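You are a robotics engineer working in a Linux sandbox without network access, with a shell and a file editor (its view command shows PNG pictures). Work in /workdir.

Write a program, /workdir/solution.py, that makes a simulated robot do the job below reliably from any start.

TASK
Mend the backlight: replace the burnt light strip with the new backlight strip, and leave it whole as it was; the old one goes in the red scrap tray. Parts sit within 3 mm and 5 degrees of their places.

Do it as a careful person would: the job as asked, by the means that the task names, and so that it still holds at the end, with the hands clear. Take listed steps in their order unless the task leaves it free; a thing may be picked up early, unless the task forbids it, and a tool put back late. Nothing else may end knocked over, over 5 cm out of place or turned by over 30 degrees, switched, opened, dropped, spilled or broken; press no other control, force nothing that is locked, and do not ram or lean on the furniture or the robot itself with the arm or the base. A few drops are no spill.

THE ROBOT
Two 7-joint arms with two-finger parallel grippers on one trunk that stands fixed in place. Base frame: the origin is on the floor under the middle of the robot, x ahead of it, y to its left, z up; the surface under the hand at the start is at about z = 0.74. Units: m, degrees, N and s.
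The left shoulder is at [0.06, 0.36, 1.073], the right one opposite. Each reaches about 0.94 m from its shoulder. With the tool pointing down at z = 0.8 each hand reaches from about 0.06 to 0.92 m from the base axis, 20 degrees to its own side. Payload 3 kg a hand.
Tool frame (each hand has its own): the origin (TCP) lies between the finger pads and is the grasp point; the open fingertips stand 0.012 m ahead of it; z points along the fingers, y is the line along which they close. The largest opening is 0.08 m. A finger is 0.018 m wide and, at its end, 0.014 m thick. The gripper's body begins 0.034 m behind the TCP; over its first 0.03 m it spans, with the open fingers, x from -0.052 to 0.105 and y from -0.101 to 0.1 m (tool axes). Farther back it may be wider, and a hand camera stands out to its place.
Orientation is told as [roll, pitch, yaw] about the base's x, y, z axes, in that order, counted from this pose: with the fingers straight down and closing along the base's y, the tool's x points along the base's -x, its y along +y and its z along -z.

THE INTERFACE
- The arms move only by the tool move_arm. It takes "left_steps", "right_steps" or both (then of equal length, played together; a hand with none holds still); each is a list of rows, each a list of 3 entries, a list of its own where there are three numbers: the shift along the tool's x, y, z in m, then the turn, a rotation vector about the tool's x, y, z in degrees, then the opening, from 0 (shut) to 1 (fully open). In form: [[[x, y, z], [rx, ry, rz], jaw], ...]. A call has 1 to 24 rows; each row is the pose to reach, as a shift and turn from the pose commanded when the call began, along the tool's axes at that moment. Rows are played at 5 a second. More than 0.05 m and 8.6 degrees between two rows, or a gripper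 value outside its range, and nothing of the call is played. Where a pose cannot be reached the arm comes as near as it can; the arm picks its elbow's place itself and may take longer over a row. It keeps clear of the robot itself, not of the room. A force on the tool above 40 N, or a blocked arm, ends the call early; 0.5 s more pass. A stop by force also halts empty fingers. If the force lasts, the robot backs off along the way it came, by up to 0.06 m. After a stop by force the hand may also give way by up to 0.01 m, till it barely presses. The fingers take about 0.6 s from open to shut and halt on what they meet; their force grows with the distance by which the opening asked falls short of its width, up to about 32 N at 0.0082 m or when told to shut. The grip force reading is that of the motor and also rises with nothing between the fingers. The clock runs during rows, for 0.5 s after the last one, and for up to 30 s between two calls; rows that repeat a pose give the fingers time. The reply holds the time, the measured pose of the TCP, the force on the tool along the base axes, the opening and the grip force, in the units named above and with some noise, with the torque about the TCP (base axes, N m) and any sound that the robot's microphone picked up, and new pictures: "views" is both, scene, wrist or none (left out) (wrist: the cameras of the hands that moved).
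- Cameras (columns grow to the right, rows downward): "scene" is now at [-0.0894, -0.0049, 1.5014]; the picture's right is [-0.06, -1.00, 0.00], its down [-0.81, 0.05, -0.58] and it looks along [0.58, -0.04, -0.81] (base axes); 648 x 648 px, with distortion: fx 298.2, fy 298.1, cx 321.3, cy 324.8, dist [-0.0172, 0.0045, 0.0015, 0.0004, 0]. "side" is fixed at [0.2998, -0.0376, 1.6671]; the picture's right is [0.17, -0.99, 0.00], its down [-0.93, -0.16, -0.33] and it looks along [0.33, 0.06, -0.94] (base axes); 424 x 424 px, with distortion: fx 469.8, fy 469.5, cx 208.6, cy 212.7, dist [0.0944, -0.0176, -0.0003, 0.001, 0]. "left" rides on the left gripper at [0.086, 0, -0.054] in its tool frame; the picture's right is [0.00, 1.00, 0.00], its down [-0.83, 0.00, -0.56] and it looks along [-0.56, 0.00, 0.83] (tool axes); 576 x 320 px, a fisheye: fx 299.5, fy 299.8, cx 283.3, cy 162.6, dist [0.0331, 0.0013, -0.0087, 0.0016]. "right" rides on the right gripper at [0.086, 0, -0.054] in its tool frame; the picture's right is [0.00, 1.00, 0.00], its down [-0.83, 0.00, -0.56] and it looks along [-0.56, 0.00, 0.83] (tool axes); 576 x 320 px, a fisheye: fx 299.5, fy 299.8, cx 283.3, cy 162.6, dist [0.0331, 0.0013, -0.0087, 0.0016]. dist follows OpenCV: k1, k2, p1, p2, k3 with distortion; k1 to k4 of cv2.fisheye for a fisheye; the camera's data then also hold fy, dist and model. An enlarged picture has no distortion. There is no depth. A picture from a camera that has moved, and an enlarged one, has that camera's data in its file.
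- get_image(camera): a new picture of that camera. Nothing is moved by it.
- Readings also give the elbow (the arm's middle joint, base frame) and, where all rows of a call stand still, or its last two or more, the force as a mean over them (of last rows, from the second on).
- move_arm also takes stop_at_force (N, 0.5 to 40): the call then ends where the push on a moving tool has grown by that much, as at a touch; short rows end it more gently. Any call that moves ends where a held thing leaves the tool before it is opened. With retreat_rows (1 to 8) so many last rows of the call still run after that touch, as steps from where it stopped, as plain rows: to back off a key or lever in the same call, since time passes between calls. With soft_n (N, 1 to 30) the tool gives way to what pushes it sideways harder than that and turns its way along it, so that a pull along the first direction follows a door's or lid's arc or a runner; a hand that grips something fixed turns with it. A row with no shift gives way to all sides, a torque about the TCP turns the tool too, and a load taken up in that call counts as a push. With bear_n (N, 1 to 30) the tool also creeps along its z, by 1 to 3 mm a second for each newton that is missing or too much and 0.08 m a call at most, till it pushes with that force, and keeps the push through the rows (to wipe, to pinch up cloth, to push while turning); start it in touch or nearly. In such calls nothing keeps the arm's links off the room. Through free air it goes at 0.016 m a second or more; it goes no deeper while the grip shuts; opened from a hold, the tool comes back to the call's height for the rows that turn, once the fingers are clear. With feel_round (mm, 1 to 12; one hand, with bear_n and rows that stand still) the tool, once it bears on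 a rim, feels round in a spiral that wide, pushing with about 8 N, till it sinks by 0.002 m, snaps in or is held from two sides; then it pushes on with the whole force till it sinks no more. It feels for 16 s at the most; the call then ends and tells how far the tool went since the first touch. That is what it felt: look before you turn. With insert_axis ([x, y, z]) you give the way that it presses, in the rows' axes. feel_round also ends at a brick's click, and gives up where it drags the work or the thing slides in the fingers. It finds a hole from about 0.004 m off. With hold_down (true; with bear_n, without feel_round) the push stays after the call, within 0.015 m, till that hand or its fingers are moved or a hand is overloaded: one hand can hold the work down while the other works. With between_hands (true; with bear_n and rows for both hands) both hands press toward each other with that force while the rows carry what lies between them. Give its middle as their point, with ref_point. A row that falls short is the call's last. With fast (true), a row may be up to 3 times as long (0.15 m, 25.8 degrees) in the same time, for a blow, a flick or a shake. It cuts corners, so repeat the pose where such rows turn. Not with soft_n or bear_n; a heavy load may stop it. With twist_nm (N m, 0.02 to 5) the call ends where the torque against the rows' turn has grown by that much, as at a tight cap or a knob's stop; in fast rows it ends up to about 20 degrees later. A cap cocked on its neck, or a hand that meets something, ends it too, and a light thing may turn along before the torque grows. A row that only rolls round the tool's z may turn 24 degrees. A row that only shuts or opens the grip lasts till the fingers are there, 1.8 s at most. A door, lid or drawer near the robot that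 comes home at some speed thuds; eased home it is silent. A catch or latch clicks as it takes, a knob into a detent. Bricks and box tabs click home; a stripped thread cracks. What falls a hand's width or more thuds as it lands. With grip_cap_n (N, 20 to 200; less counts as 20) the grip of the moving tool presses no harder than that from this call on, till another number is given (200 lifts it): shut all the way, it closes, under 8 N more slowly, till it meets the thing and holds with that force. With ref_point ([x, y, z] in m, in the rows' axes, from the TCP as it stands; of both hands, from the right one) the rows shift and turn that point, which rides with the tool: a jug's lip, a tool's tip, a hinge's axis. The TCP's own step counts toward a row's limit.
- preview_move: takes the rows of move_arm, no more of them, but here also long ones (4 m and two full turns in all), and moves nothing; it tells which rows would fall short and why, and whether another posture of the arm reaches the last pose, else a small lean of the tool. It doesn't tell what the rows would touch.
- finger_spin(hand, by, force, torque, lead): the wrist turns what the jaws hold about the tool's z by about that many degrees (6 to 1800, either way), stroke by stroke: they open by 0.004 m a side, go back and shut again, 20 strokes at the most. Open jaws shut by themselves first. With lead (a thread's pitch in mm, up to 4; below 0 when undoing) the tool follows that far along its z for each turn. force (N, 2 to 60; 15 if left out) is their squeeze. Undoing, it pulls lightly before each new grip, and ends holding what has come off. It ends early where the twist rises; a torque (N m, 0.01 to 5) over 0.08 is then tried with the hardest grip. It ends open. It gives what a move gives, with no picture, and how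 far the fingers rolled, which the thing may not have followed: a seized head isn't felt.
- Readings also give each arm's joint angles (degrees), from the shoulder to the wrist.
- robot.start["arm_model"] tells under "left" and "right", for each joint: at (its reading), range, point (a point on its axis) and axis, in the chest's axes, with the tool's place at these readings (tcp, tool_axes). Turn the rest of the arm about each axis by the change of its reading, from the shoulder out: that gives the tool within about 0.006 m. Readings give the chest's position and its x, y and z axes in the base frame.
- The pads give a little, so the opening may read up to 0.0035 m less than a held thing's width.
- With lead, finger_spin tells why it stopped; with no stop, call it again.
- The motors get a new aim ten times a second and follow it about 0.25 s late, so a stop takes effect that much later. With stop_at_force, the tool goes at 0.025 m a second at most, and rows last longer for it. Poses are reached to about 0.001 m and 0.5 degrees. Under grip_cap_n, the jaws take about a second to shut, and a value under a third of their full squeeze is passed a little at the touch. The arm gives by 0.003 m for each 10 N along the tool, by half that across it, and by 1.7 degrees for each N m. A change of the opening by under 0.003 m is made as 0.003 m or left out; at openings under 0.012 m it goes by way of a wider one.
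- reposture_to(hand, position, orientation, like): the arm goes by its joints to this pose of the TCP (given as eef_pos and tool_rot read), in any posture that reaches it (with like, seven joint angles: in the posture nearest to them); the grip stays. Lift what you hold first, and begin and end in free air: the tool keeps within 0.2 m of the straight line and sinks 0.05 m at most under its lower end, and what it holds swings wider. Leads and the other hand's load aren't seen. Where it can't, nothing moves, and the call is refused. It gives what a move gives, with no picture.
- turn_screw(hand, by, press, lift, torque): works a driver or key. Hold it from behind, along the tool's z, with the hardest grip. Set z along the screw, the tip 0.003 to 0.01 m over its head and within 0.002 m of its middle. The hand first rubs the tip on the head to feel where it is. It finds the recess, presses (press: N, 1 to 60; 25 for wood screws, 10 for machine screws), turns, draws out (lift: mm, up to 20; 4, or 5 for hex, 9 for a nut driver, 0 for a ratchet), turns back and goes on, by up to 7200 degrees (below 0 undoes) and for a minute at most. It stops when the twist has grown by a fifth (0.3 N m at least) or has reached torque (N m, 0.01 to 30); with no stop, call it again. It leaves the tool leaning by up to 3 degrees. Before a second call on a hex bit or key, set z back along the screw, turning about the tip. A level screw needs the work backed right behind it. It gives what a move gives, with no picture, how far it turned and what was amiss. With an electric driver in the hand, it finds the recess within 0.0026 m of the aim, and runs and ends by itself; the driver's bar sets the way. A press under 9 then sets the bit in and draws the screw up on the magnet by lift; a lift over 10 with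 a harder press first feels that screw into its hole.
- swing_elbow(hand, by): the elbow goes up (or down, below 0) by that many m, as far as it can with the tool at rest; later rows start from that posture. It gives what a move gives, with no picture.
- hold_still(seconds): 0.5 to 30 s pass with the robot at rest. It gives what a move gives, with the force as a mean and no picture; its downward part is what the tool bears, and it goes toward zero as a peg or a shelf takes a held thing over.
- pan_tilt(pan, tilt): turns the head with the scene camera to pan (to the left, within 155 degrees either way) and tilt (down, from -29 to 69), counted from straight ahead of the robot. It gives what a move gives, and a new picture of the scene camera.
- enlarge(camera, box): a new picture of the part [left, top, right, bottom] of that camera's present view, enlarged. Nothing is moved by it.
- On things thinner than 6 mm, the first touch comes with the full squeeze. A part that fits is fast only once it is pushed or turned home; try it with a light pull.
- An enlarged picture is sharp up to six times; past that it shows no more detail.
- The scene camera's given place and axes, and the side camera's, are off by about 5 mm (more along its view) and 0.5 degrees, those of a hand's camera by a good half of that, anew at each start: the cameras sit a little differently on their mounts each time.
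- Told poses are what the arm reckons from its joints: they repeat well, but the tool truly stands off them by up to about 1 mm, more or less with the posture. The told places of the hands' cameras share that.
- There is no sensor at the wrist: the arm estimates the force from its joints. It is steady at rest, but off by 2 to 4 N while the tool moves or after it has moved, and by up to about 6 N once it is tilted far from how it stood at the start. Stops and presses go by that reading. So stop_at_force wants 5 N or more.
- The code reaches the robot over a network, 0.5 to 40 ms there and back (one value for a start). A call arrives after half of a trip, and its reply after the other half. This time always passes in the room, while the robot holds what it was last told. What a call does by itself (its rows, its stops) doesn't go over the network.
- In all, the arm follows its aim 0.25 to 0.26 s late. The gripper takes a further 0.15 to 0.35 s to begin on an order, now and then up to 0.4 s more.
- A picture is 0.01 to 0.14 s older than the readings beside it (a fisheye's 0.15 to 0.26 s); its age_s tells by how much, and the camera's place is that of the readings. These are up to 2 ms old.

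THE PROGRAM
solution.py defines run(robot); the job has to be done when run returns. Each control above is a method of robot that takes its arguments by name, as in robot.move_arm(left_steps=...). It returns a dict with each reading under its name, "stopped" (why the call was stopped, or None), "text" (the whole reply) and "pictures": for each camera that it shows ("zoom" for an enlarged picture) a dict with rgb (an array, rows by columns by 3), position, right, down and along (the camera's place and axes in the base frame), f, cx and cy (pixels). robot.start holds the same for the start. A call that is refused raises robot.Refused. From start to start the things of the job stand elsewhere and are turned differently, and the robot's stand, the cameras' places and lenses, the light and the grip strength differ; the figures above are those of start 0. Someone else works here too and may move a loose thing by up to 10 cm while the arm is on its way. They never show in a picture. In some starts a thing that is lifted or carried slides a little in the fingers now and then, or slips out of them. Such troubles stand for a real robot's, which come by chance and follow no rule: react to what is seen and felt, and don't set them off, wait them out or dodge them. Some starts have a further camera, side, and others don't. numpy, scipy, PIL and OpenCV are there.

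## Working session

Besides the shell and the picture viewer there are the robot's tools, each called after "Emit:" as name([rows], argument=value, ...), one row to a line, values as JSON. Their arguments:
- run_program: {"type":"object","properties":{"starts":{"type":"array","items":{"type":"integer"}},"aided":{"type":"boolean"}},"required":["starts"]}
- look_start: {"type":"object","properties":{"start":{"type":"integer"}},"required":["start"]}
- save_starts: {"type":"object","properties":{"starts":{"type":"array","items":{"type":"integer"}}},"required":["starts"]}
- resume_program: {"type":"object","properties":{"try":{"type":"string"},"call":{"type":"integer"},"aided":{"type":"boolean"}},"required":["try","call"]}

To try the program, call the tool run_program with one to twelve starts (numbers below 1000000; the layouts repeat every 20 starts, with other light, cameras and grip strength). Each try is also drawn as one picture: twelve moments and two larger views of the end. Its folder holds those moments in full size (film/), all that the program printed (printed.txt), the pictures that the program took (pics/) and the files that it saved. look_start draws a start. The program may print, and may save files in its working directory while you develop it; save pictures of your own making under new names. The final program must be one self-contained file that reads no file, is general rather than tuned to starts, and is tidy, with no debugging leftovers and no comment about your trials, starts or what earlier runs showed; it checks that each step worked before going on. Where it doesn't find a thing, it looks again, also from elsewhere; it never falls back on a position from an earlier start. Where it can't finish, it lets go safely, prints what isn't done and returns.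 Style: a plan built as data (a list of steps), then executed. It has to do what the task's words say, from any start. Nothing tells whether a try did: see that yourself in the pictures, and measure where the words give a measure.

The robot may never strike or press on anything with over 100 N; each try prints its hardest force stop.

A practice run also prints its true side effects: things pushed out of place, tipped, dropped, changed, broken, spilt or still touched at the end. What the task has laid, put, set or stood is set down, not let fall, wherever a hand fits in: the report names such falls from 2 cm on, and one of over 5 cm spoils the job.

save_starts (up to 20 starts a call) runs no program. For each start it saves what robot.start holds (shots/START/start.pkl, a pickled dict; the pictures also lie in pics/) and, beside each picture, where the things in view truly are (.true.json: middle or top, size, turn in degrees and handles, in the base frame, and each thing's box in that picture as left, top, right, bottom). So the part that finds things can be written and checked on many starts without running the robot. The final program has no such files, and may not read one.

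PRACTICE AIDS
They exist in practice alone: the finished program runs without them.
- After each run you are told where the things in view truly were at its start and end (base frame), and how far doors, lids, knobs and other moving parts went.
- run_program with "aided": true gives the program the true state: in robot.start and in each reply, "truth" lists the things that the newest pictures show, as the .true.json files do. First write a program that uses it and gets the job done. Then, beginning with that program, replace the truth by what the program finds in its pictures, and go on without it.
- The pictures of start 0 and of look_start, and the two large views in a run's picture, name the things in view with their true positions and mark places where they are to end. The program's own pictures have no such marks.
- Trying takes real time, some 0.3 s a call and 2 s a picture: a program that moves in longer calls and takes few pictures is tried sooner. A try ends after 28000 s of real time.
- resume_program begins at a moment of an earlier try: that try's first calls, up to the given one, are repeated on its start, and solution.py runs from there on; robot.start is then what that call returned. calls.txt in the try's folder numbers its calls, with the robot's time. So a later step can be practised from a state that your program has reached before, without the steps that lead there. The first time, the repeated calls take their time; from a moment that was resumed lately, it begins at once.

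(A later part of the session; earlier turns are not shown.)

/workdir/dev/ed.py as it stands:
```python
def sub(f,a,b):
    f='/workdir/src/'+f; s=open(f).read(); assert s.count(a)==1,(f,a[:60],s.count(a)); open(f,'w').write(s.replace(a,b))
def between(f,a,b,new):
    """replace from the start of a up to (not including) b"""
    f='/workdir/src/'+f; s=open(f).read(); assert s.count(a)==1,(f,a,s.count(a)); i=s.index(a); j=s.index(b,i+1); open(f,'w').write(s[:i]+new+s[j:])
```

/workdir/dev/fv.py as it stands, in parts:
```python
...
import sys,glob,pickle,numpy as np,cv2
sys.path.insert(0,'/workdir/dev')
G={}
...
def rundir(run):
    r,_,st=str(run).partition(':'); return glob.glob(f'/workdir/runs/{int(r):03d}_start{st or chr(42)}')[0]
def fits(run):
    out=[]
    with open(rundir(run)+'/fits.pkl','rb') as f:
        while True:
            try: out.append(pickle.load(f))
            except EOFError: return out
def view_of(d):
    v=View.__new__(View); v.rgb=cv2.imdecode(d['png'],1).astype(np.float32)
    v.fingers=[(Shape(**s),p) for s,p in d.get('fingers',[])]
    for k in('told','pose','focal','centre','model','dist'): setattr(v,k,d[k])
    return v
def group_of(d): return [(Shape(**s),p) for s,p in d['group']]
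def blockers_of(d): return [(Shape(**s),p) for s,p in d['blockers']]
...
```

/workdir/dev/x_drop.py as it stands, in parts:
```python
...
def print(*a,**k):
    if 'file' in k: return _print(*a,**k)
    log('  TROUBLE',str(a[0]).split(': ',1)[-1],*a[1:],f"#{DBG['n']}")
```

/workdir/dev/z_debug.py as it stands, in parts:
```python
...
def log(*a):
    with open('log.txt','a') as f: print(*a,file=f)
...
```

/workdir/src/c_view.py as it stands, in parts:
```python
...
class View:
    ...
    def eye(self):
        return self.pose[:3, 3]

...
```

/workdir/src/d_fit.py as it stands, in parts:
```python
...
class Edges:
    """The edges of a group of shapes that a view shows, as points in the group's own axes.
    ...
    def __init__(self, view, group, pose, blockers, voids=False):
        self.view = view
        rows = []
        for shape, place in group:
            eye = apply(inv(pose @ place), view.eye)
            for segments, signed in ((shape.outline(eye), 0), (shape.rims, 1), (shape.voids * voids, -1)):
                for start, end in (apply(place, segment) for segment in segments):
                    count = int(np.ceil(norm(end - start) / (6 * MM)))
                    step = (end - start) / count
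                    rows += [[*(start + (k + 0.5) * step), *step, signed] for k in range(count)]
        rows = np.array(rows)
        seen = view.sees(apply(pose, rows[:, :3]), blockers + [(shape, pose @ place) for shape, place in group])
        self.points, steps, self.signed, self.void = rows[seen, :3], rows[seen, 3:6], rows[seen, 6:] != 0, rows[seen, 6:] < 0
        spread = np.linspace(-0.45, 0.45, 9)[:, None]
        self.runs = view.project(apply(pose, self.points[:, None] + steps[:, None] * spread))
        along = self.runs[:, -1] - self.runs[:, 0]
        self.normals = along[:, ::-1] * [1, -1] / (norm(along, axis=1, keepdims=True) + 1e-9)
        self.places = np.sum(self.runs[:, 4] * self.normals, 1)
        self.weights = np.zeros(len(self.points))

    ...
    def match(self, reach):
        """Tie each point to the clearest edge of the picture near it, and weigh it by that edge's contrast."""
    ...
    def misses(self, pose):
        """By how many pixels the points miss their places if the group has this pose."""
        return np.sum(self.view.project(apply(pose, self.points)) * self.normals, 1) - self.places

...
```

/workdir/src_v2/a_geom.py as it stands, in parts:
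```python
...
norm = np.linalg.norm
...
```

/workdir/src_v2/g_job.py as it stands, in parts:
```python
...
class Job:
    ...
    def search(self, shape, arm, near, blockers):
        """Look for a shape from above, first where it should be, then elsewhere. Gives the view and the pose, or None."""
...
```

View /workdir/v/a.png

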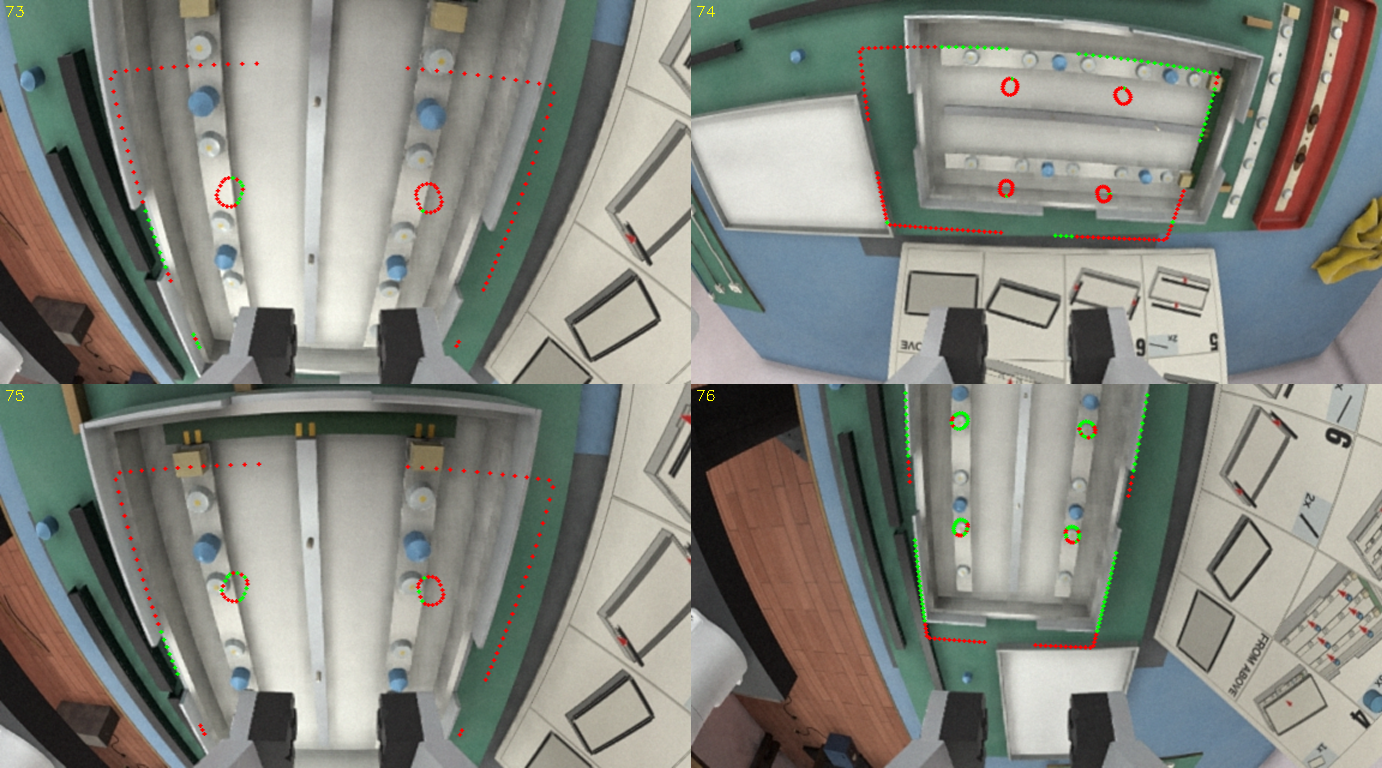

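```bash
cd /workdir && python - <<'EOF'
import sys; sys.path.insert(0,'/workdir/dev')
from ed import *
sub('d_fit.py',"        spread = np.linspace(-0.45, 0.45, 9)[:, None]\n","        self.crosswise = np.abs(steps[:, 1]) < 0.7 * norm(steps, axis=1)\n        spread = np.linspace(-0.45, 0.45, 9)[:, None]\n")
EOF
cat > dev/t19.py <<'EOF'
import sys,re; sys.path.insert(0,'/workdir/dev')
from fv import *
res={}
for run in ['25:%d'%s for s in (0,2,4,5,8,10,13,15,16)]+['26:8','26:16']:
  F=fits(run)
  for l in open(rundir(run)+'/log.txt'):
    m=re.match(r'  part #\d+ f(\d+)',l)
    if not m: continue
    d=F[int(m[1])]; v=view_of(d)
    if v.eye[2]>.95 or d['support']<.5: continue
    g=group_of(d); e=Edges(v,g,d['result'],blockers_of(d)).match(1.5); good=(e.weights>.4)&(abs(e.misses(d['result']))<1)
    name=f"{g[0][0].boxes[0][1][1]*1e3:.0f}"
    res.setdefault(name,[]).append(f"{good[e.crosswise].sum()}/{e.crosswise.sum()}"+(f"({run} f{m[1]} {re.search(r'T.([^ ]*)',l)[1]})" if good[e.crosswise].mean()<.5 else ''))
for k,v in res.items(): print(k,' '.join(v))
EOF
python dev/t19.py 2>&1 | tail
```

```text
132 24/24 23/24 24/24 23/24 24/24 23/24 22/24 23/24 22/24 21/24 19/24 19/24 19/24 19/24 22/24
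4 10/12 12/12 8/12 10/12 9/12 11/12 8/12 11/12 11/12 11/12 11/12 11/12 8/12 9/12 11/12 12/12 12/12 12/12 9/12 9/12 11/12 11/12 9/12 8/12 7/12 11/12 12/12 11/12 11/12 9/12 9/12 10/12 9/12 9/12 11/12 12/12 10/10 8/8 7/8 8/9 7/8 6/10 8/10 10/12
152 10/10 9/9 9/9 10/10 9/9 9/9 8/8 9/9 30/30 30/30
140 2/2 2/2 2/2 2/2 2/2 2/2 2/2 2/2 2/2 2/2 2/2 2/2 2/2 2/2 2/2 2/2 2/2 2/2 2/2 0/2(26:8 f27 1,-29,-5) 0/2(26:8 f28 1,-29,-6) 2/2 2/2 0/2(26:8 f76 1,-28,-0) 0/2(26:8 f92 0,-30,-0) 0/2(26:8 f96 0,-30,-15) 0/2(26:8 f99 1,-32,-8) 2/2 2/2 0/2(26:16 f84 0,-25,-6) 0/2(26:16 f85 0,-25,-6) 0/2(26:16 f87 0,-28,-6) 0/2(26:16 f90 0,-29,-5) 0/2(26:16 f91 0,-49,-7) 2/2
80 2/4 4/4 4/4 4/4 4/4 4/4 3/4 4/4 4/4 4/4 4/4 4/4 4/4 4/4 2/4 4/4 4/4 4/4 4/4 4/4 4/4 4/4 2/4 4/4 4/4 4/4 4/4 3/4 4/4 4/4
```

```bash
cd /workdir; wc -l src/*.py; cat src/a_geom.py src/b_shapes.py
```

```text
   57 src/a_geom.py
  113 src/b_shapes.py
   56 src/c_view.py
  117 src/d_fit.py
   57 src/e_spot.py
  166 src/f_arm.py
  585 src/g_job.py
 1151 total
"""Mend the backlight: open it, swap the burnt light strip for the new one, close it again."""
import itertools
from dataclasses import dataclass, field

import cv2
import numpy as np
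from scipy.optimize import least_squares
from scipy.spatial import ConvexHull
from scipy.spatial.transform import Rotation

MM = 0.001
DEG = np.pi / 180


# ---------------------------------------------------------------- poses (4 x 4 matrices)

def frame(x=0.0, y=0.0, z=0.0, yaw=0.0, pitch=0.0, roll=0.0):
    pose = np.eye(4)
    pose[:3, :3] = Rotation.from_euler('xyz', [roll, pitch, yaw], degrees=True).as_matrix()
    pose[:3, 3] = x, y, z
    return pose


def nudge(step):
    """The pose of a shift (m) and a rotation vector (rad), six numbers in all."""
    pose = np.eye(4)
    pose[:3, :3] = Rotation.from_rotvec(step[3:]).as_matrix()
    pose[:3, 3] = step[:3]
    return pose


def gap(a, b):
    """The shift and rotation vector that lead from pose a to pose b, in a's axes."""
    rel = np.linalg.inv(a) @ b
    return np.r_[rel[:3, 3], Rotation.from_matrix(rel[:3, :3]).as_rotvec()]


def apply(pose, points):
    return np.asarray(points) @ pose[:3, :3].T + pose[:3, 3]


def raised(pose, height):
    return frame(z=height) @ pose


def yaw_of(pose):
    return np.degrees(np.arctan2(pose[1, 0], pose[0, 0]))


def level(pose, z=None):
    """The pose without its tilt, and at another height if one is given."""
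    return frame(pose[0, 3], pose[1, 3], pose[2, 3] if z is None else z, yaw_of(pose))


inv = np.linalg.inv
norm = np.linalg.norm
DOWN = frame(pitch=180)                     # the tool with its fingers straight down


# ---------------------------------------------------------------- shapes
# Each shape has its origin under its middle and its length along y. Sizes are given in mm.

def box(half_x, y0, y1, z0, z1, x=0):
    """The low and the high corner of a box."""
    return np.array([(x - half_x, y0, z0), (x + half_x, y1, z1)]) * MM


def corners(block):
    return np.array(list(itertools.product(*block.T)))


def circle(radius, z, y=0, count=16):
    angles = np.linspace(0, 2 * np.pi, count, endpoint=False)
    return np.c_[radius * np.cos(angles), y + radius * np.sin(angles), np.full(count, z)] * MM


def walls(half_x, half_y, thick, top):
    return ([box(thick / 2, -half_y, half_y, 0, top, side * (half_x - thick / 2)) for side in (-1, 1)]
            + [box(half_x, y, y + thick, 0, top) for y in (-half_y, half_y - thick)])


def ring(half_x, half_y, z, notch=0):
    """The sides of a rectangle, anticlockwise, less a notch to either side of each one's middle."""
    sides = []
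    for quarter, (across, along) in enumerate([(half_x, half_y), (half_y, half_x)] * 2):
        for a, b in ((-along, -notch), (notch, along)):
            sides.append(apply(frame(yaw=90 * quarter), np.array([(across, a, z), (across, b, z)]) * MM))
    return sides


@dataclass
class Shape:
    """boxes hide what is behind them. patch tells how the shape shows from afar: its colours, and the half width,
    half length and height of a rectangle that has them. hulls are convex pieces that show by their outline;
    rims are edges that are brighter on their left than on their right; voids are lines with no such edge.
    A side seen at a slope under gloss mirrors what is round it, and so counts as background."""
    boxes: list
    patch: tuple = None
    hulls: list = field(default_factory=list)
    rims: list = field(default_factory=list)
    voids: list = field(default_factory=list)
    gloss: float = 0.0

    @property
    def feet(self):
        """Points, 2.5 mm apart at most, that cover the ground under the shape."""
        xs, ys = (np.linspace(-half, half, int(half / 1.25) + 2) for half in self.patch[1:3])
        return np.stack(np.meshgrid(xs, ys, 0), -1).reshape(-1, 3) * MM

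    def outline(self, eye):
        segments = []
        for hull in map(ConvexHull, self.hulls):
            facing = hull.equations @ [*eye, 1] > self.gloss * eye[2]
            for face, corner in np.argwhere(facing[:, None] & ~facing[hull.neighbors]):
                segments.append(hull.points[np.delete(hull.simplices[face], corner)])
        return segments

    def hides(self, eye, points):
        """Which of the points the shape hides from the eye; all in the shape's own axes."""
        rays = np.where(np.abs(points - eye) < 1e-9, 1e-9, points - eye)
        inner = np.array(self.boxes) + np.array([[0.05 * MM], [-0.05 * MM]])
        cuts = (inner[None] - eye) / rays[:, None, None]
        enter, leave = cuts.min(2).max(2), cuts.max(2).min(2)
        return ((enter < leave) & (enter < 1) & (leave > 0)).any(1)


def relief(points, things, floor):
    """The height of the top of what stands at each point: one of things, a list of (shape, pose), or the floor."""
    heights = np.full(len(points), floor)
    for shape, pose in things:
        local, boxes = apply(inv(pose), points)[:, None, :2], np.array(shape.boxes)
        over = ((local >= boxes[:, 0, :2]) & (local <= boxes[:, 1, :2])).all(2)
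        heights = np.maximum(heights, np.max(over * (boxes[:, 1, 2] + pose[2, 3]), 1))
    return heights


def settle(shape, pose, things, floor):
    """The pose in which a shape comes to rest on things or on the floor; it may slope along its length."""
    ground = relief(apply(level(pose), shape.feet), things, floor)
    slopes = np.arange(-20, 20.1, 0.5) if shape.patch[2] > 20 else np.zeros(1)
    heights = np.max(ground - np.outer(np.tan(slopes * DEG), shape.feet[:, 1]), 1)
    best = np.argmin(heights + 0.1 * MM * np.abs(slopes))
    return level(pose, heights[best]) @ frame(roll=slopes[best])


def bar_shape(length):
    block = box(5.9, -length / 2, length / 2, 0, 11.9)
    return Shape([block], (['black', 'slate'], 6, length / 2, 9), [corners(block)], gloss=0.3)


def disc(radius, z, y):
    return np.vstack([circle(radius * 1.04, z, y, 8), [(0, y * MM, (z + 0.01) * MM)]])


LENSES = (-104, -52, 0, 52, 104)
PINS = (78, -26)
ROWS = (-55, 0, 55)

PAN = Shape([box(95, -155, 155, 0, 4)] + walls(95, 155, 3, 41) + [box(7, -132, 132, 0, 9, x) for x in ROWS],
            (['white'], 84, 144, 33), rims=ring(95, 155, 41, 26), voids=ring(98.7, 158.7, 41, 26))
DIFFUSER = Shape([box(91.5, -151.5, 151.5, 0, 2)] + walls(91.5, 151.5, 4, 14), (['white', 'grey'], 91.5, 151.5, 8),
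                 rims=ring(91.5, 151.5, 14) + ring(87.4, 147.4, 2.1))
TRAY = Shape([box(42.5, -152.5, 152.5, 0, 4)] + walls(42.5, 152.5, 2, 22), (['red'], 43, 153, 13),
             [corners(box(42, -152, 152, 4, 22))])
LONG_BAR, SHORT_BAR = bar_shape(280), bar_shape(160)
CAP = Shape([box(4, -4, 4, 0, 10)], (['blue'], 5.5, 5.5, 8), [np.vstack([circle(6.4, 0), circle(6.4, 10), circle(0.9, 15.6)])])
STRIP = Shape([box(8.5, -132, 132, 0, 2), box(7, 118, 130, 0, 10)] + [box(6, y - 6, y + 6, 0, 6.5) for y in LENSES],
              (['white', 'tan'], 8.5, 132, 3),
              [corners(box(8.5, -132, 132, 0, 2))] + [disc(1.6, 6.9, y) for y in LENSES] + [disc(2.1, 2.05, y) for y in PINS])
RESTS = Shape([box(15, y - 4, y + 4, -10, 0) for y in (-94, 0, 94)], (['tan'], 15, 98, 0))
```

```bash
cd /workdir; cat src/c_view.py src/d_fit.py
```

```text
# ---------------------------------------------------------------- pictures

def camera_frame(picture, origin):
    """The pose with the axes of a picture's camera and this origin."""
    axes = Rotation.from_matrix(np.transpose([picture['right'], picture['down'], picture['along']]))
    return nudge(np.r_[origin, axes.as_rotvec()])


class View:
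    """A picture and its camera, at the told pose unless a better one is known.

    fingers is what of the robot shows in the picture, as a list of (shape, pose)."""

    def __init__(self, picture, pose=None, fingers=()):
        self.rgb, self.fingers = picture['rgb'].astype(np.float32), list(fingers)
        self.pose = camera_frame(picture, picture['position']) if pose is None else pose
        self.focal = np.array([picture['f'], picture.get('fy', picture['f'])])
        self.centre = np.array([picture['cx'], picture['cy']])
        self.model, self.dist = picture.get('model'), picture.get('dist')

    @property
    def eye(self):
        return self.pose[:3, 3]

    def project(self, points):
        """Pixels of points in the base frame; far outside the picture for what is behind the lens."""
        local = apply(inv(self.pose), points)
        flat = local[..., :2] / np.maximum(local[..., 2:], 1e-4)
        radius = np.maximum(norm(flat, axis=-1, keepdims=True), 1e-9)
        if self.model == 'fisheye':
            angle = np.arctan(radius)
            flat = flat * angle * np.polyval([*self.dist[::-1], 1], angle ** 2) / radius
        elif self.model:
            k1, k2, p1, p2, k3 = self.dist
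            x, y, r2 = flat[..., :1], flat[..., 1:], np.minimum(radius ** 2, 4)
            flat = flat * np.polyval([k3, k2, k1, 1], r2) + np.concatenate(
                [2 * p1 * x * y + p2 * (r2 + 2 * x * x), p1 * (r2 + 2 * y * y) + 2 * p2 * x * y], -1)
        return np.where(local[..., 2:] > 0.005, flat * self.focal + self.centre, -1e4)

    def shows(self, pixels, margin=0):
        limit = np.array(self.rgb.shape[1::-1]) - 1 - margin
        return ((pixels >= margin) & (pixels <= limit)).all(-1)

    def sees(self, points, things):
        """Which of the points are in the picture and not hidden by things, a list of (shape, pose)."""
        seen = self.shows(self.project(points), 3)
        for shape, pose in self.fingers + things:
            seen[seen] = ~shape.hides(apply(inv(pose), self.eye), apply(inv(pose), points[seen]))
        return seen


def sample(image, pixels):
    """The image's values at an array of rows by columns of pixel places."""
    return cv2.remap(image, pixels.astype(np.float32), None, cv2.INTER_CUBIC, borderMode=cv2.BORDER_REPLICATE)


# ---------------------------------------------------------------- fitting shapes to pictures

class Edges:
    """The edges of a group of shapes that a view shows, as points in the group's own axes.

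    group and blockers are lists of (shape, pose): in the group's axes, and in the base frame."""

    def __init__(self, view, group, pose, blockers, voids=False):
        self.view = view
        rows = []
        for shape, place in group:
            eye = apply(inv(pose @ place), view.eye)
            for segments, signed in ((shape.outline(eye), 0), (shape.rims, 1), (shape.voids * voids, -1)):
                for start, end in (apply(place, segment) for segment in segments):
                    count = int(np.ceil(norm(end - start) / (6 * MM)))
                    step = (end - start) / count
                    rows += [[*(start + (k + 0.5) * step), *step, signed] for k in range(count)]
        rows = np.array(rows)
        seen = view.sees(apply(pose, rows[:, :3]), blockers + [(shape, pose @ place) for shape, place in group])
        self.points, steps, self.signed, self.void = rows[seen, :3], rows[seen, 3:6], rows[seen, 6:] != 0, rows[seen, 6:] < 0
        self.crosswise = np.abs(steps[:, 1]) < 0.7 * norm(steps, axis=1)
        spread = np.linspace(-0.45, 0.45, 9)[:, None]
        self.runs = view.project(apply(pose, self.points[:, None] + steps[:, None] * spread))
        along = self.runs[:, -1] - self.runs[:, 0]
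        self.normals = along[:, ::-1] * [1, -1] / (norm(along, axis=1, keepdims=True) + 1e-9)
        self.places = np.sum(self.runs[:, 4] * self.normals, 1)
        self.weights = np.zeros(len(self.points))

    def contrast(self, reach):
        """The picture's contrast across each edge point, from -reach to reach in half pixels."""
        offsets = np.arange(-reach - 0.5, reach + 0.6, 0.5)
        if not len(self.points):
            return np.zeros((0, len(offsets) - 2))
        pixels = self.runs[:, :, None] + offsets[:, None] * self.normals[:, None, None]
        colours = sample(self.view.rgb, pixels.reshape(-1, len(offsets), 2)).reshape(*pixels.shape[:3], 3).mean(1)
        change = colours[:, 2:] - colours[:, :-2]
        wrong_way = self.signed & (change[..., 0] < 0)
        gain = np.maximum(1, 120 / (35 + colours[:, 1:-1].mean(2)))
        return norm(change, axis=2) * gain * ~wrong_way * self.view.shows(pixels[:, 4, 1:-1], 1)

    def match(self, reach):
        """Tie each point to the clearest edge of the picture near it, and weigh it by that edge's contrast."""
        contrast = self.contrast(reach + 0.5)
        left, mid, right = contrast[:, :-2], contrast[:, 1:-1], contrast[:, 2:]
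        offsets = np.arange(-reach, reach + 0.1, 0.5)
        merit = np.where((mid > left) & (mid >= right), mid, 0) * np.exp(-(offsets / reach) ** 2)
        best = np.arange(len(mid)), merit.argmax(1)
        bend = np.minimum(left[best] - 2 * mid[best] + right[best], -1e-6)
        found = merit[best] > 0
        self.places = self.places + found * (offsets[best[1]] + 0.25 * (left[best] - right[best]) / bend)
        self.weights = found * np.clip((mid[best] - 5) / 30, 0, 1) ** 0.5
        return self

    def misses(self, pose):
        """By how many pixels the points miss their places if the group has this pose."""
        return np.sum(self.view.project(apply(pose, self.points)) * self.normals, 1) - self.places

    def rates(self, pose):
        """How the misses change as the pose shifts and turns, one row for each of the six ways."""
        return np.array([self.misses(pose @ nudge(step)) - self.misses(pose) for step in np.eye(6) * 1e-5]) / 1e-5

    def support(self, pose):
        """The share of the points that lie on a clear edge."""
        return np.sum((self.weights > 0.4) & (np.abs(self.misses(pose)) < 1)) / max(len(self.points), 6)

    def best_near(self, pose, spread):
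        """The pose within twice the spread that lays most points on contrast."""
        reach = 30
        contrast = self.contrast(reach)
        merit = np.pad(np.where(self.void, -0.7, 1) * contrast / (contrast + 60), ((0, 0), (1, 1)))
        middle = frame(*self.points.mean(0)) if len(merit) else np.eye(4)
        moved = lambda step: pose @ middle @ nudge(step) @ inv(middle)
        rates = np.array([self.misses(moved(step)) / 1e-4 for step in np.eye(6) * 1e-4])
        grain = spread_of(0.4, 0.4, 1, 0.7, 0.3) * max(1, (self.view.eye[2] - pose[2, 3]) / 0.2)
        counts = np.minimum(2 * spread / grain, 16).astype(int)
        steps = np.stack(np.meshgrid(*[np.linspace(-2 * s, 2 * s, 2 * n + 1) if n else [0] for s, n in zip(spread, counts)]),
                         -1).reshape(-1, 6)
        rows = np.arange(len(merit))
        scores = [merit[rows, np.clip(np.rint(2 * (part @ rates + reach) + 1), 0, 4 * reach + 2).astype(int)].sum(1)
                  for part in np.array_split(steps, 1 + len(steps) // 3000)]
        return moved(steps[np.argmax(np.concatenate(scores) - 0.1 * np.sum((steps / spread) ** 2, 1))])


def spread_of(x, y, z, tilt, turn, roll=None):
    """How far a pose may be off, from mm and degrees."""
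    return np.array([x * MM, y * MM, z * MM, tilt * DEG, (tilt if roll is None else roll) * DEG, turn * DEG])


def fit(view, group, guess, spread, blockers):
    """The pose near the guess at which the group's edges lie on the picture's, and the share that do."""
    pose = Edges(view, group, guess, blockers, voids=True).best_near(guess, spread)
    for reach in (3, 2, 1.5):
        edges = Edges(view, group, pose, blockers).match(reach)
        rates = edges.rates(pose)
        for _ in range(6):
            misses = edges.misses(pose)
            weighted = rates * edges.weights ** 2 / (0.6 ** 2 + misses ** 2)
            pose = pose @ nudge(np.linalg.solve(weighted @ rates.T + np.diag(spread ** -2.0),
                                                gap(pose, guess) / spread ** 2 - weighted @ misses))
    return pose, edges.support(pose)


def calibrate(views, group, guess):
    """The true pose of a hand's camera in the axes of its supposed one, and the group's pose, from several views."""
    spread = np.r_[spread_of(3, 3, 3, 0.3, 0.3), spread_of(20, 20, 0.1, 0.05, 5)]
    poses = [fit(view, group, guess, spread_of(5, 5, 4, 0.3, 1), [])[0] for view in views]
    edges = [Edges(view, group, pose, []).match(2) for view, pose in zip(views, poses)]

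    def costs(x):
        fix, pose = nudge(x[:6] * spread[:6]), guess @ nudge(x[6:] * spread[6:])
        seen_as = [view.pose @ inv(view.pose @ fix) @ pose for view in views]
        return np.concatenate([0.3 * e.weights * (e.misses(a) - e.misses(b)) for e, a, b in zip(edges, seen_as, poses)] + [x])

    x = least_squares(costs, np.zeros(12)).x * spread
    return nudge(x[:6]), guess @ nudge(x[6:])
```

```bash
cd /workdir; cat src/e_spot.py src/f_arm.py
```

```text
# ---------------------------------------------------------------- spotting shapes by their colour
# Colours are logarithms of red over green, of blue over green and of brightness, less those of the green board.

COLOURS = dict(board=(0, 0, 0), shade=(0, 0, -0.5), table=(0.15, 0.29, 0.2), grey=(0.32, 0.13, 0.1), white=(0.33, 0.11, 0.78),
               black=(0.35, 0.13, -0.6), slate=(0.33, 0.11, -0.2), tan=(0.4, -0.14, 0.63), red=(1.18, 0, -0.2),
               blue=(0.03, 0.29, 0.42))
CELL = 2 * MM


def likeness(view, names):
    """For each pixel, how surely it has one of the named colours."""
    red, green, blue = cv2.split(np.log(cv2.GaussianBlur(view.rgb, (0, 0), 0.7) + 8))
    tones = np.dstack([red - green, blue - green, (red + green + blue) / 3])
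    board = (red < green - 0.15) & (blue < green) & (red + blue < 2 * green - 0.35)
    tones -= np.median(tones[board], 0) if board.mean() > 0.005 else (-0.33, -0.13, 4.6)
    distances = np.sum(((tones[:, :, None] - list(COLOURS.values())) / (0.1, 0.1, 0.3)) ** 2, 3)
    odds = np.exp(distances.min(2, keepdims=True) - distances)
    return (odds @ np.isin(list(COLOURS), names) / odds.sum(2)).astype(np.float32)


def spot(view, shape, near, things, reach=0.15):
    """The level pose within reach of near, and at its height, where the shape shows best; and how well, from 0 to 1.

    What other things hide is left out, and so are those of its colour. Of its two ways round, it gives the nearer."""
    names, half_x, half_y, height = shape.patch
    count = int((np.hypot(half_x, half_y) + 12) * MM / CELL)
    cells = np.moveaxis(np.mgrid[-count:count + 1, -count:count + 1], 0, -1) * CELL / MM
    steps = np.arange(-reach - count * CELL, reach + count * CELL, CELL)
    places = near[:3, 3] + np.stack(np.meshgrid(steps, steps, height * MM, indexing='ij'), -1)[:, :, 0]
    alike = [(other, pose) for other, pose in things if other.patch[0][0] == names[0]]
    seen = view.sees(places, things) & view.sees(2 * places - view.eye, alike)
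    signal = (sample(likeness(view, names), view.project(places)) - 0.5) * cv2.erode(seen.astype(np.uint8), np.ones((5, 5)))
    farness = np.hypot(steps[:, None], steps)
    farness = 0.4 * farness + (farness > reach)
    found = []
    for yaw in yaw_of(near) + (np.arange(-90, 90, 1.5) if half_y > half_x else np.zeros(1)):
        outside = np.max(np.abs(cells @ frame(yaw=yaw)[:2, :2]) - (half_x, half_y), -1)
        core = np.clip(0.5 - outside / 2, 0, 1)
        border = np.clip(4.5 - outside / 2, 0, 1) - core
        scores = cv2.filter2D(signal, -1, core / core.sum() - border / border.sum(), borderType=cv2.BORDER_CONSTANT)
        best = np.unravel_index(np.argmax(scores - farness), scores.shape)
        found.append((scores[best] - farness[best], frame(*places[best][:2], near[2, 3], yaw), scores[best]))
    return max(found, key=lambda entry: entry[0])[1:]


def yellowness(view, pose, points):
    """How yellow the view is at most of these points, given in mm in the axes of a pose."""
    colours = sample(view.rgb, view.project(apply(pose, np.array([points]) * MM)))[0] + 8
    return np.median(np.log(colours[:, 0] / colours[:, 2]))


def plug_ahead(view, pose):
    """The pose of a strip, turned if need be so that the end with the tan plug lies at its +y."""
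    plug = [(x, y, 10) for x in (-3, 0, 3) for y in (121, 124, 127)]
    return max((pose, pose @ frame(yaw=180)), key=lambda way: yellowness(view, way, plug))


# ---------------------------------------------------------------- the arms

class Trouble(Exception):
    """A step did not go as it should."""


class Link:
    """The robot, with its latest readings."""

    def __init__(self, robot):
        self.robot, self.readings, self.sounds = robot, robot.start, ''
        self.arms = Arm(self, 'left'), Arm(self, 'right')

    def call(self, control, **arguments):
        reply = getattr(self.robot, control)(**arguments)
        self.readings = {**self.readings, **reply}
        self.sounds += ''.join(line for line in reply['text'].splitlines() if line.startswith('heard'))
        return reply

    def lose_aims(self):
        """After a stop, the poses commanded are the measured ones."""
        for arm in self.arms:
            arm.aim, arm.samples = arm.pose, 1


class Arm:
    """One arm. aim is the pose last commanded, round which the tool sticks and slips a little."""

    def __init__(self, link, side):
        self.link, self.side = link, side
        self.out = 1 if side == 'left' else -1
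        self.model = link.robot.start['arm_model'][side]
        self.shoulder = np.add(self.model['point'][0], link.readings['chest position'])
        self.aim, self.origin, self.samples = self.pose, self.pose, 1
        self.opening = min(self.width, 0.08)
        picture = link.robot.start['pictures'][side]
        self.mount = inv(camera_frame(picture, self.pose[:3, 3])) @ View(picture).pose
        self.fix, self.board = np.eye(4), None

    def reading(self, name):
        return self.link.readings[f'{self.side}_{name}']

    @property
    def pose(self):
        return frame(*self.reading('eef_pos'), *self.reading('tool_rot')[::-1]) @ DOWN

    @property
    def width(self):
        return self.reading('gripper_width')

    @property
    def push(self):
        """The upward force on the tool."""
        return self.reading('wrist_force')[2]

    def move(self, goal, speed=0.2, rest=0, bump=False, **options):
        """Go straight to a pose. Gives the reply; its 'stopped' is set only by a touch that was asked for."""
        while True:
            self.origin, way = self.aim, gap(self.aim, goal)
            count = int(np.ceil(max(norm(way[:3]) * 5 / speed, norm(way[3:]) / (8 * DEG), 0.5)))
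            played = min(count, 24 - rest)
            shares = [k / count for k in range(1, played + 1)] + [1] * (rest if played == count else 0)
            rows = [[(way[:3] * share).tolist(), (way[3:] * share / DEG).tolist(), self.opening / 0.08] for share in shares]
            reply = self.link.call('move_arm', **{f'{self.side}_steps': rows}, **options)
            stopped = reply['stopped']
            if stopped and 'stop_at_force' in options and 'the force on the tool' in stopped:
                share = gap(self.aim, self.pose)[:3] @ way[:3] / (way[:3] @ way[:3])
                self.aim, self.samples = self.aim @ nudge(way * share), min(self.samples, 3)
                return reply
            if stopped or 'out of reach' in reply['text']:
                self.link.lose_aims()
                if bump and 'passed its limit' in str(stopped):
                    return reply
                raise Trouble(stopped or f'the {self.side} arm cannot reach')
            self.aim = self.aim @ nudge(way * played / count)
            if played == count:
                return reply

    def trail(self):
        """The poses that the tool passed on the last 40 mm of its latest move."""
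        back = gap(self.pose, self.origin)
        return [self.pose @ nudge(back * length / norm(back[:3])) for length in (0.01, 0.02, 0.03, 0.04) if length < norm(back[:3])]

    def glide(self, goal, speed=0.2, rest=0):
        """Move through free air, where the tool's reading also tells where the aim truly lies."""
        self.move(goal, speed, rest)
        self.samples = min(self.samples + 1, 10)
        self.aim = self.aim @ nudge(gap(self.aim, self.pose) / self.samples)

    def rise_to(self, height, speed=0.2):
        if self.aim[2, 3] < height:
            self.glide(raised(self.aim, height - self.aim[2, 3]), speed)

    def travel(self, goal, height):
        """Go to a pose with the empty hand, crossing at this height or over it."""
        self.rise_to(height)
        if goal[2, 3] < height:
            self.glide(raised(goal, height - goal[2, 3]))
        self.glide(goal)

    def touch(self, goal, force=5, speed=0.008):
        """Feel the way to a pose; tells whether something was met."""
        return bool(self.move(goal, speed, stop_at_force=force)['stopped'])

    def set_jaws(self, opening):
        self.opening = opening
        for _ in range(3):
            if not self.move(self.aim, rest=1, bump=True)['stopped']:
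                break

    def look(self):
        """A picture from the hand's camera, once the hand is at rest.

        The camera's place is reckoned from the tool's, so that a steady error of that reading cancels out."""
        self.link.call('hold_still', seconds=0.6)
        picture = self.link.call('get_image', camera=self.side)['pictures'][self.side]
        return View(picture, camera_frame(picture, self.pose[:3, 3]) @ self.mount @ self.fix, [self.fingers()])

    def fingers(self):
        """The fingers, as something that hides what is behind them."""
        half = self.width / MM / 2
        boxes = [box(10, *sorted((side * (half - 1), side * (half + 17))), -12, 13) for side in (-1, 1)]
        boxes += [box(12, *sorted((side * (half + 3), side * (half + 45))), -50, -8) for side in (-1, 1)]
        return Shape(boxes), self.pose

    def links(self, angles):
        """The tool's pose and the places of the joints at these joint angles."""
        pose, joints = frame(*self.link.readings['chest position']), []
        for axis, point, turn in zip(self.model['axis'], self.model['point'], np.subtract(angles, self.model['at'])):
            joints.append(apply(pose, point))
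            pose = pose @ frame(*point) @ nudge(np.r_[0, 0, 0, np.multiply(axis, turn * DEG)]) @ inv(frame(*point))
        tool = frame(*self.model['tcp'])
        tool[:3, :3] = np.transpose(self.model['tool_axes'])
        return pose @ tool, joints

    def elbow_out_angles(self, goal):
        """Joint angles that reach a pose with the elbow swung 40 degrees away from the other arm."""
        def misses(angles):
            tool, joints = self.links(angles)
            reach, elbow = joints[5] - joints[1], joints[3] - joints[1]
            left = np.cross([0, 0, 1], reach)
            swing = np.arctan2(self.out * elbow @ left, elbow @ np.cross(reach / norm(reach), left))
            return np.r_[gap(tool, goal) * [1000, 1000, 1000, 300, 300, 300], 0.2 * (swing / DEG - 40)]

        low, high = np.transpose(self.model['range'])
        low[1] = 0
        start = [-10, 35, 40, 120, -35, 45, 20 + 0.9 * self.out * yaw_of(goal @ DOWN)]
        return least_squares(misses, start, bounds=(low + 4, high - 4)).x

    def swing(self, goal):
        """Go to a pose well above the work with the elbow out, which leaves room for the other arm."""
        orientation = Rotation.from_matrix((goal @ DOWN)[:3, :3]).as_euler('xyz', degrees=True)
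        for _ in range(2):
            try:
                reply = self.link.call('reposture_to', hand=self.side, position=goal[:3, 3].tolist(),
                                       orientation=orientation.tolist(), like=self.elbow_out_angles(goal).tolist())
            except self.link.robot.Refused:
                self.glide(goal)
                continue
            if reply['stopped']:
                self.link.lose_aims()
                raise Trouble(reply['stopped'])
            self.aim, self.samples = goal, 10
            return
```

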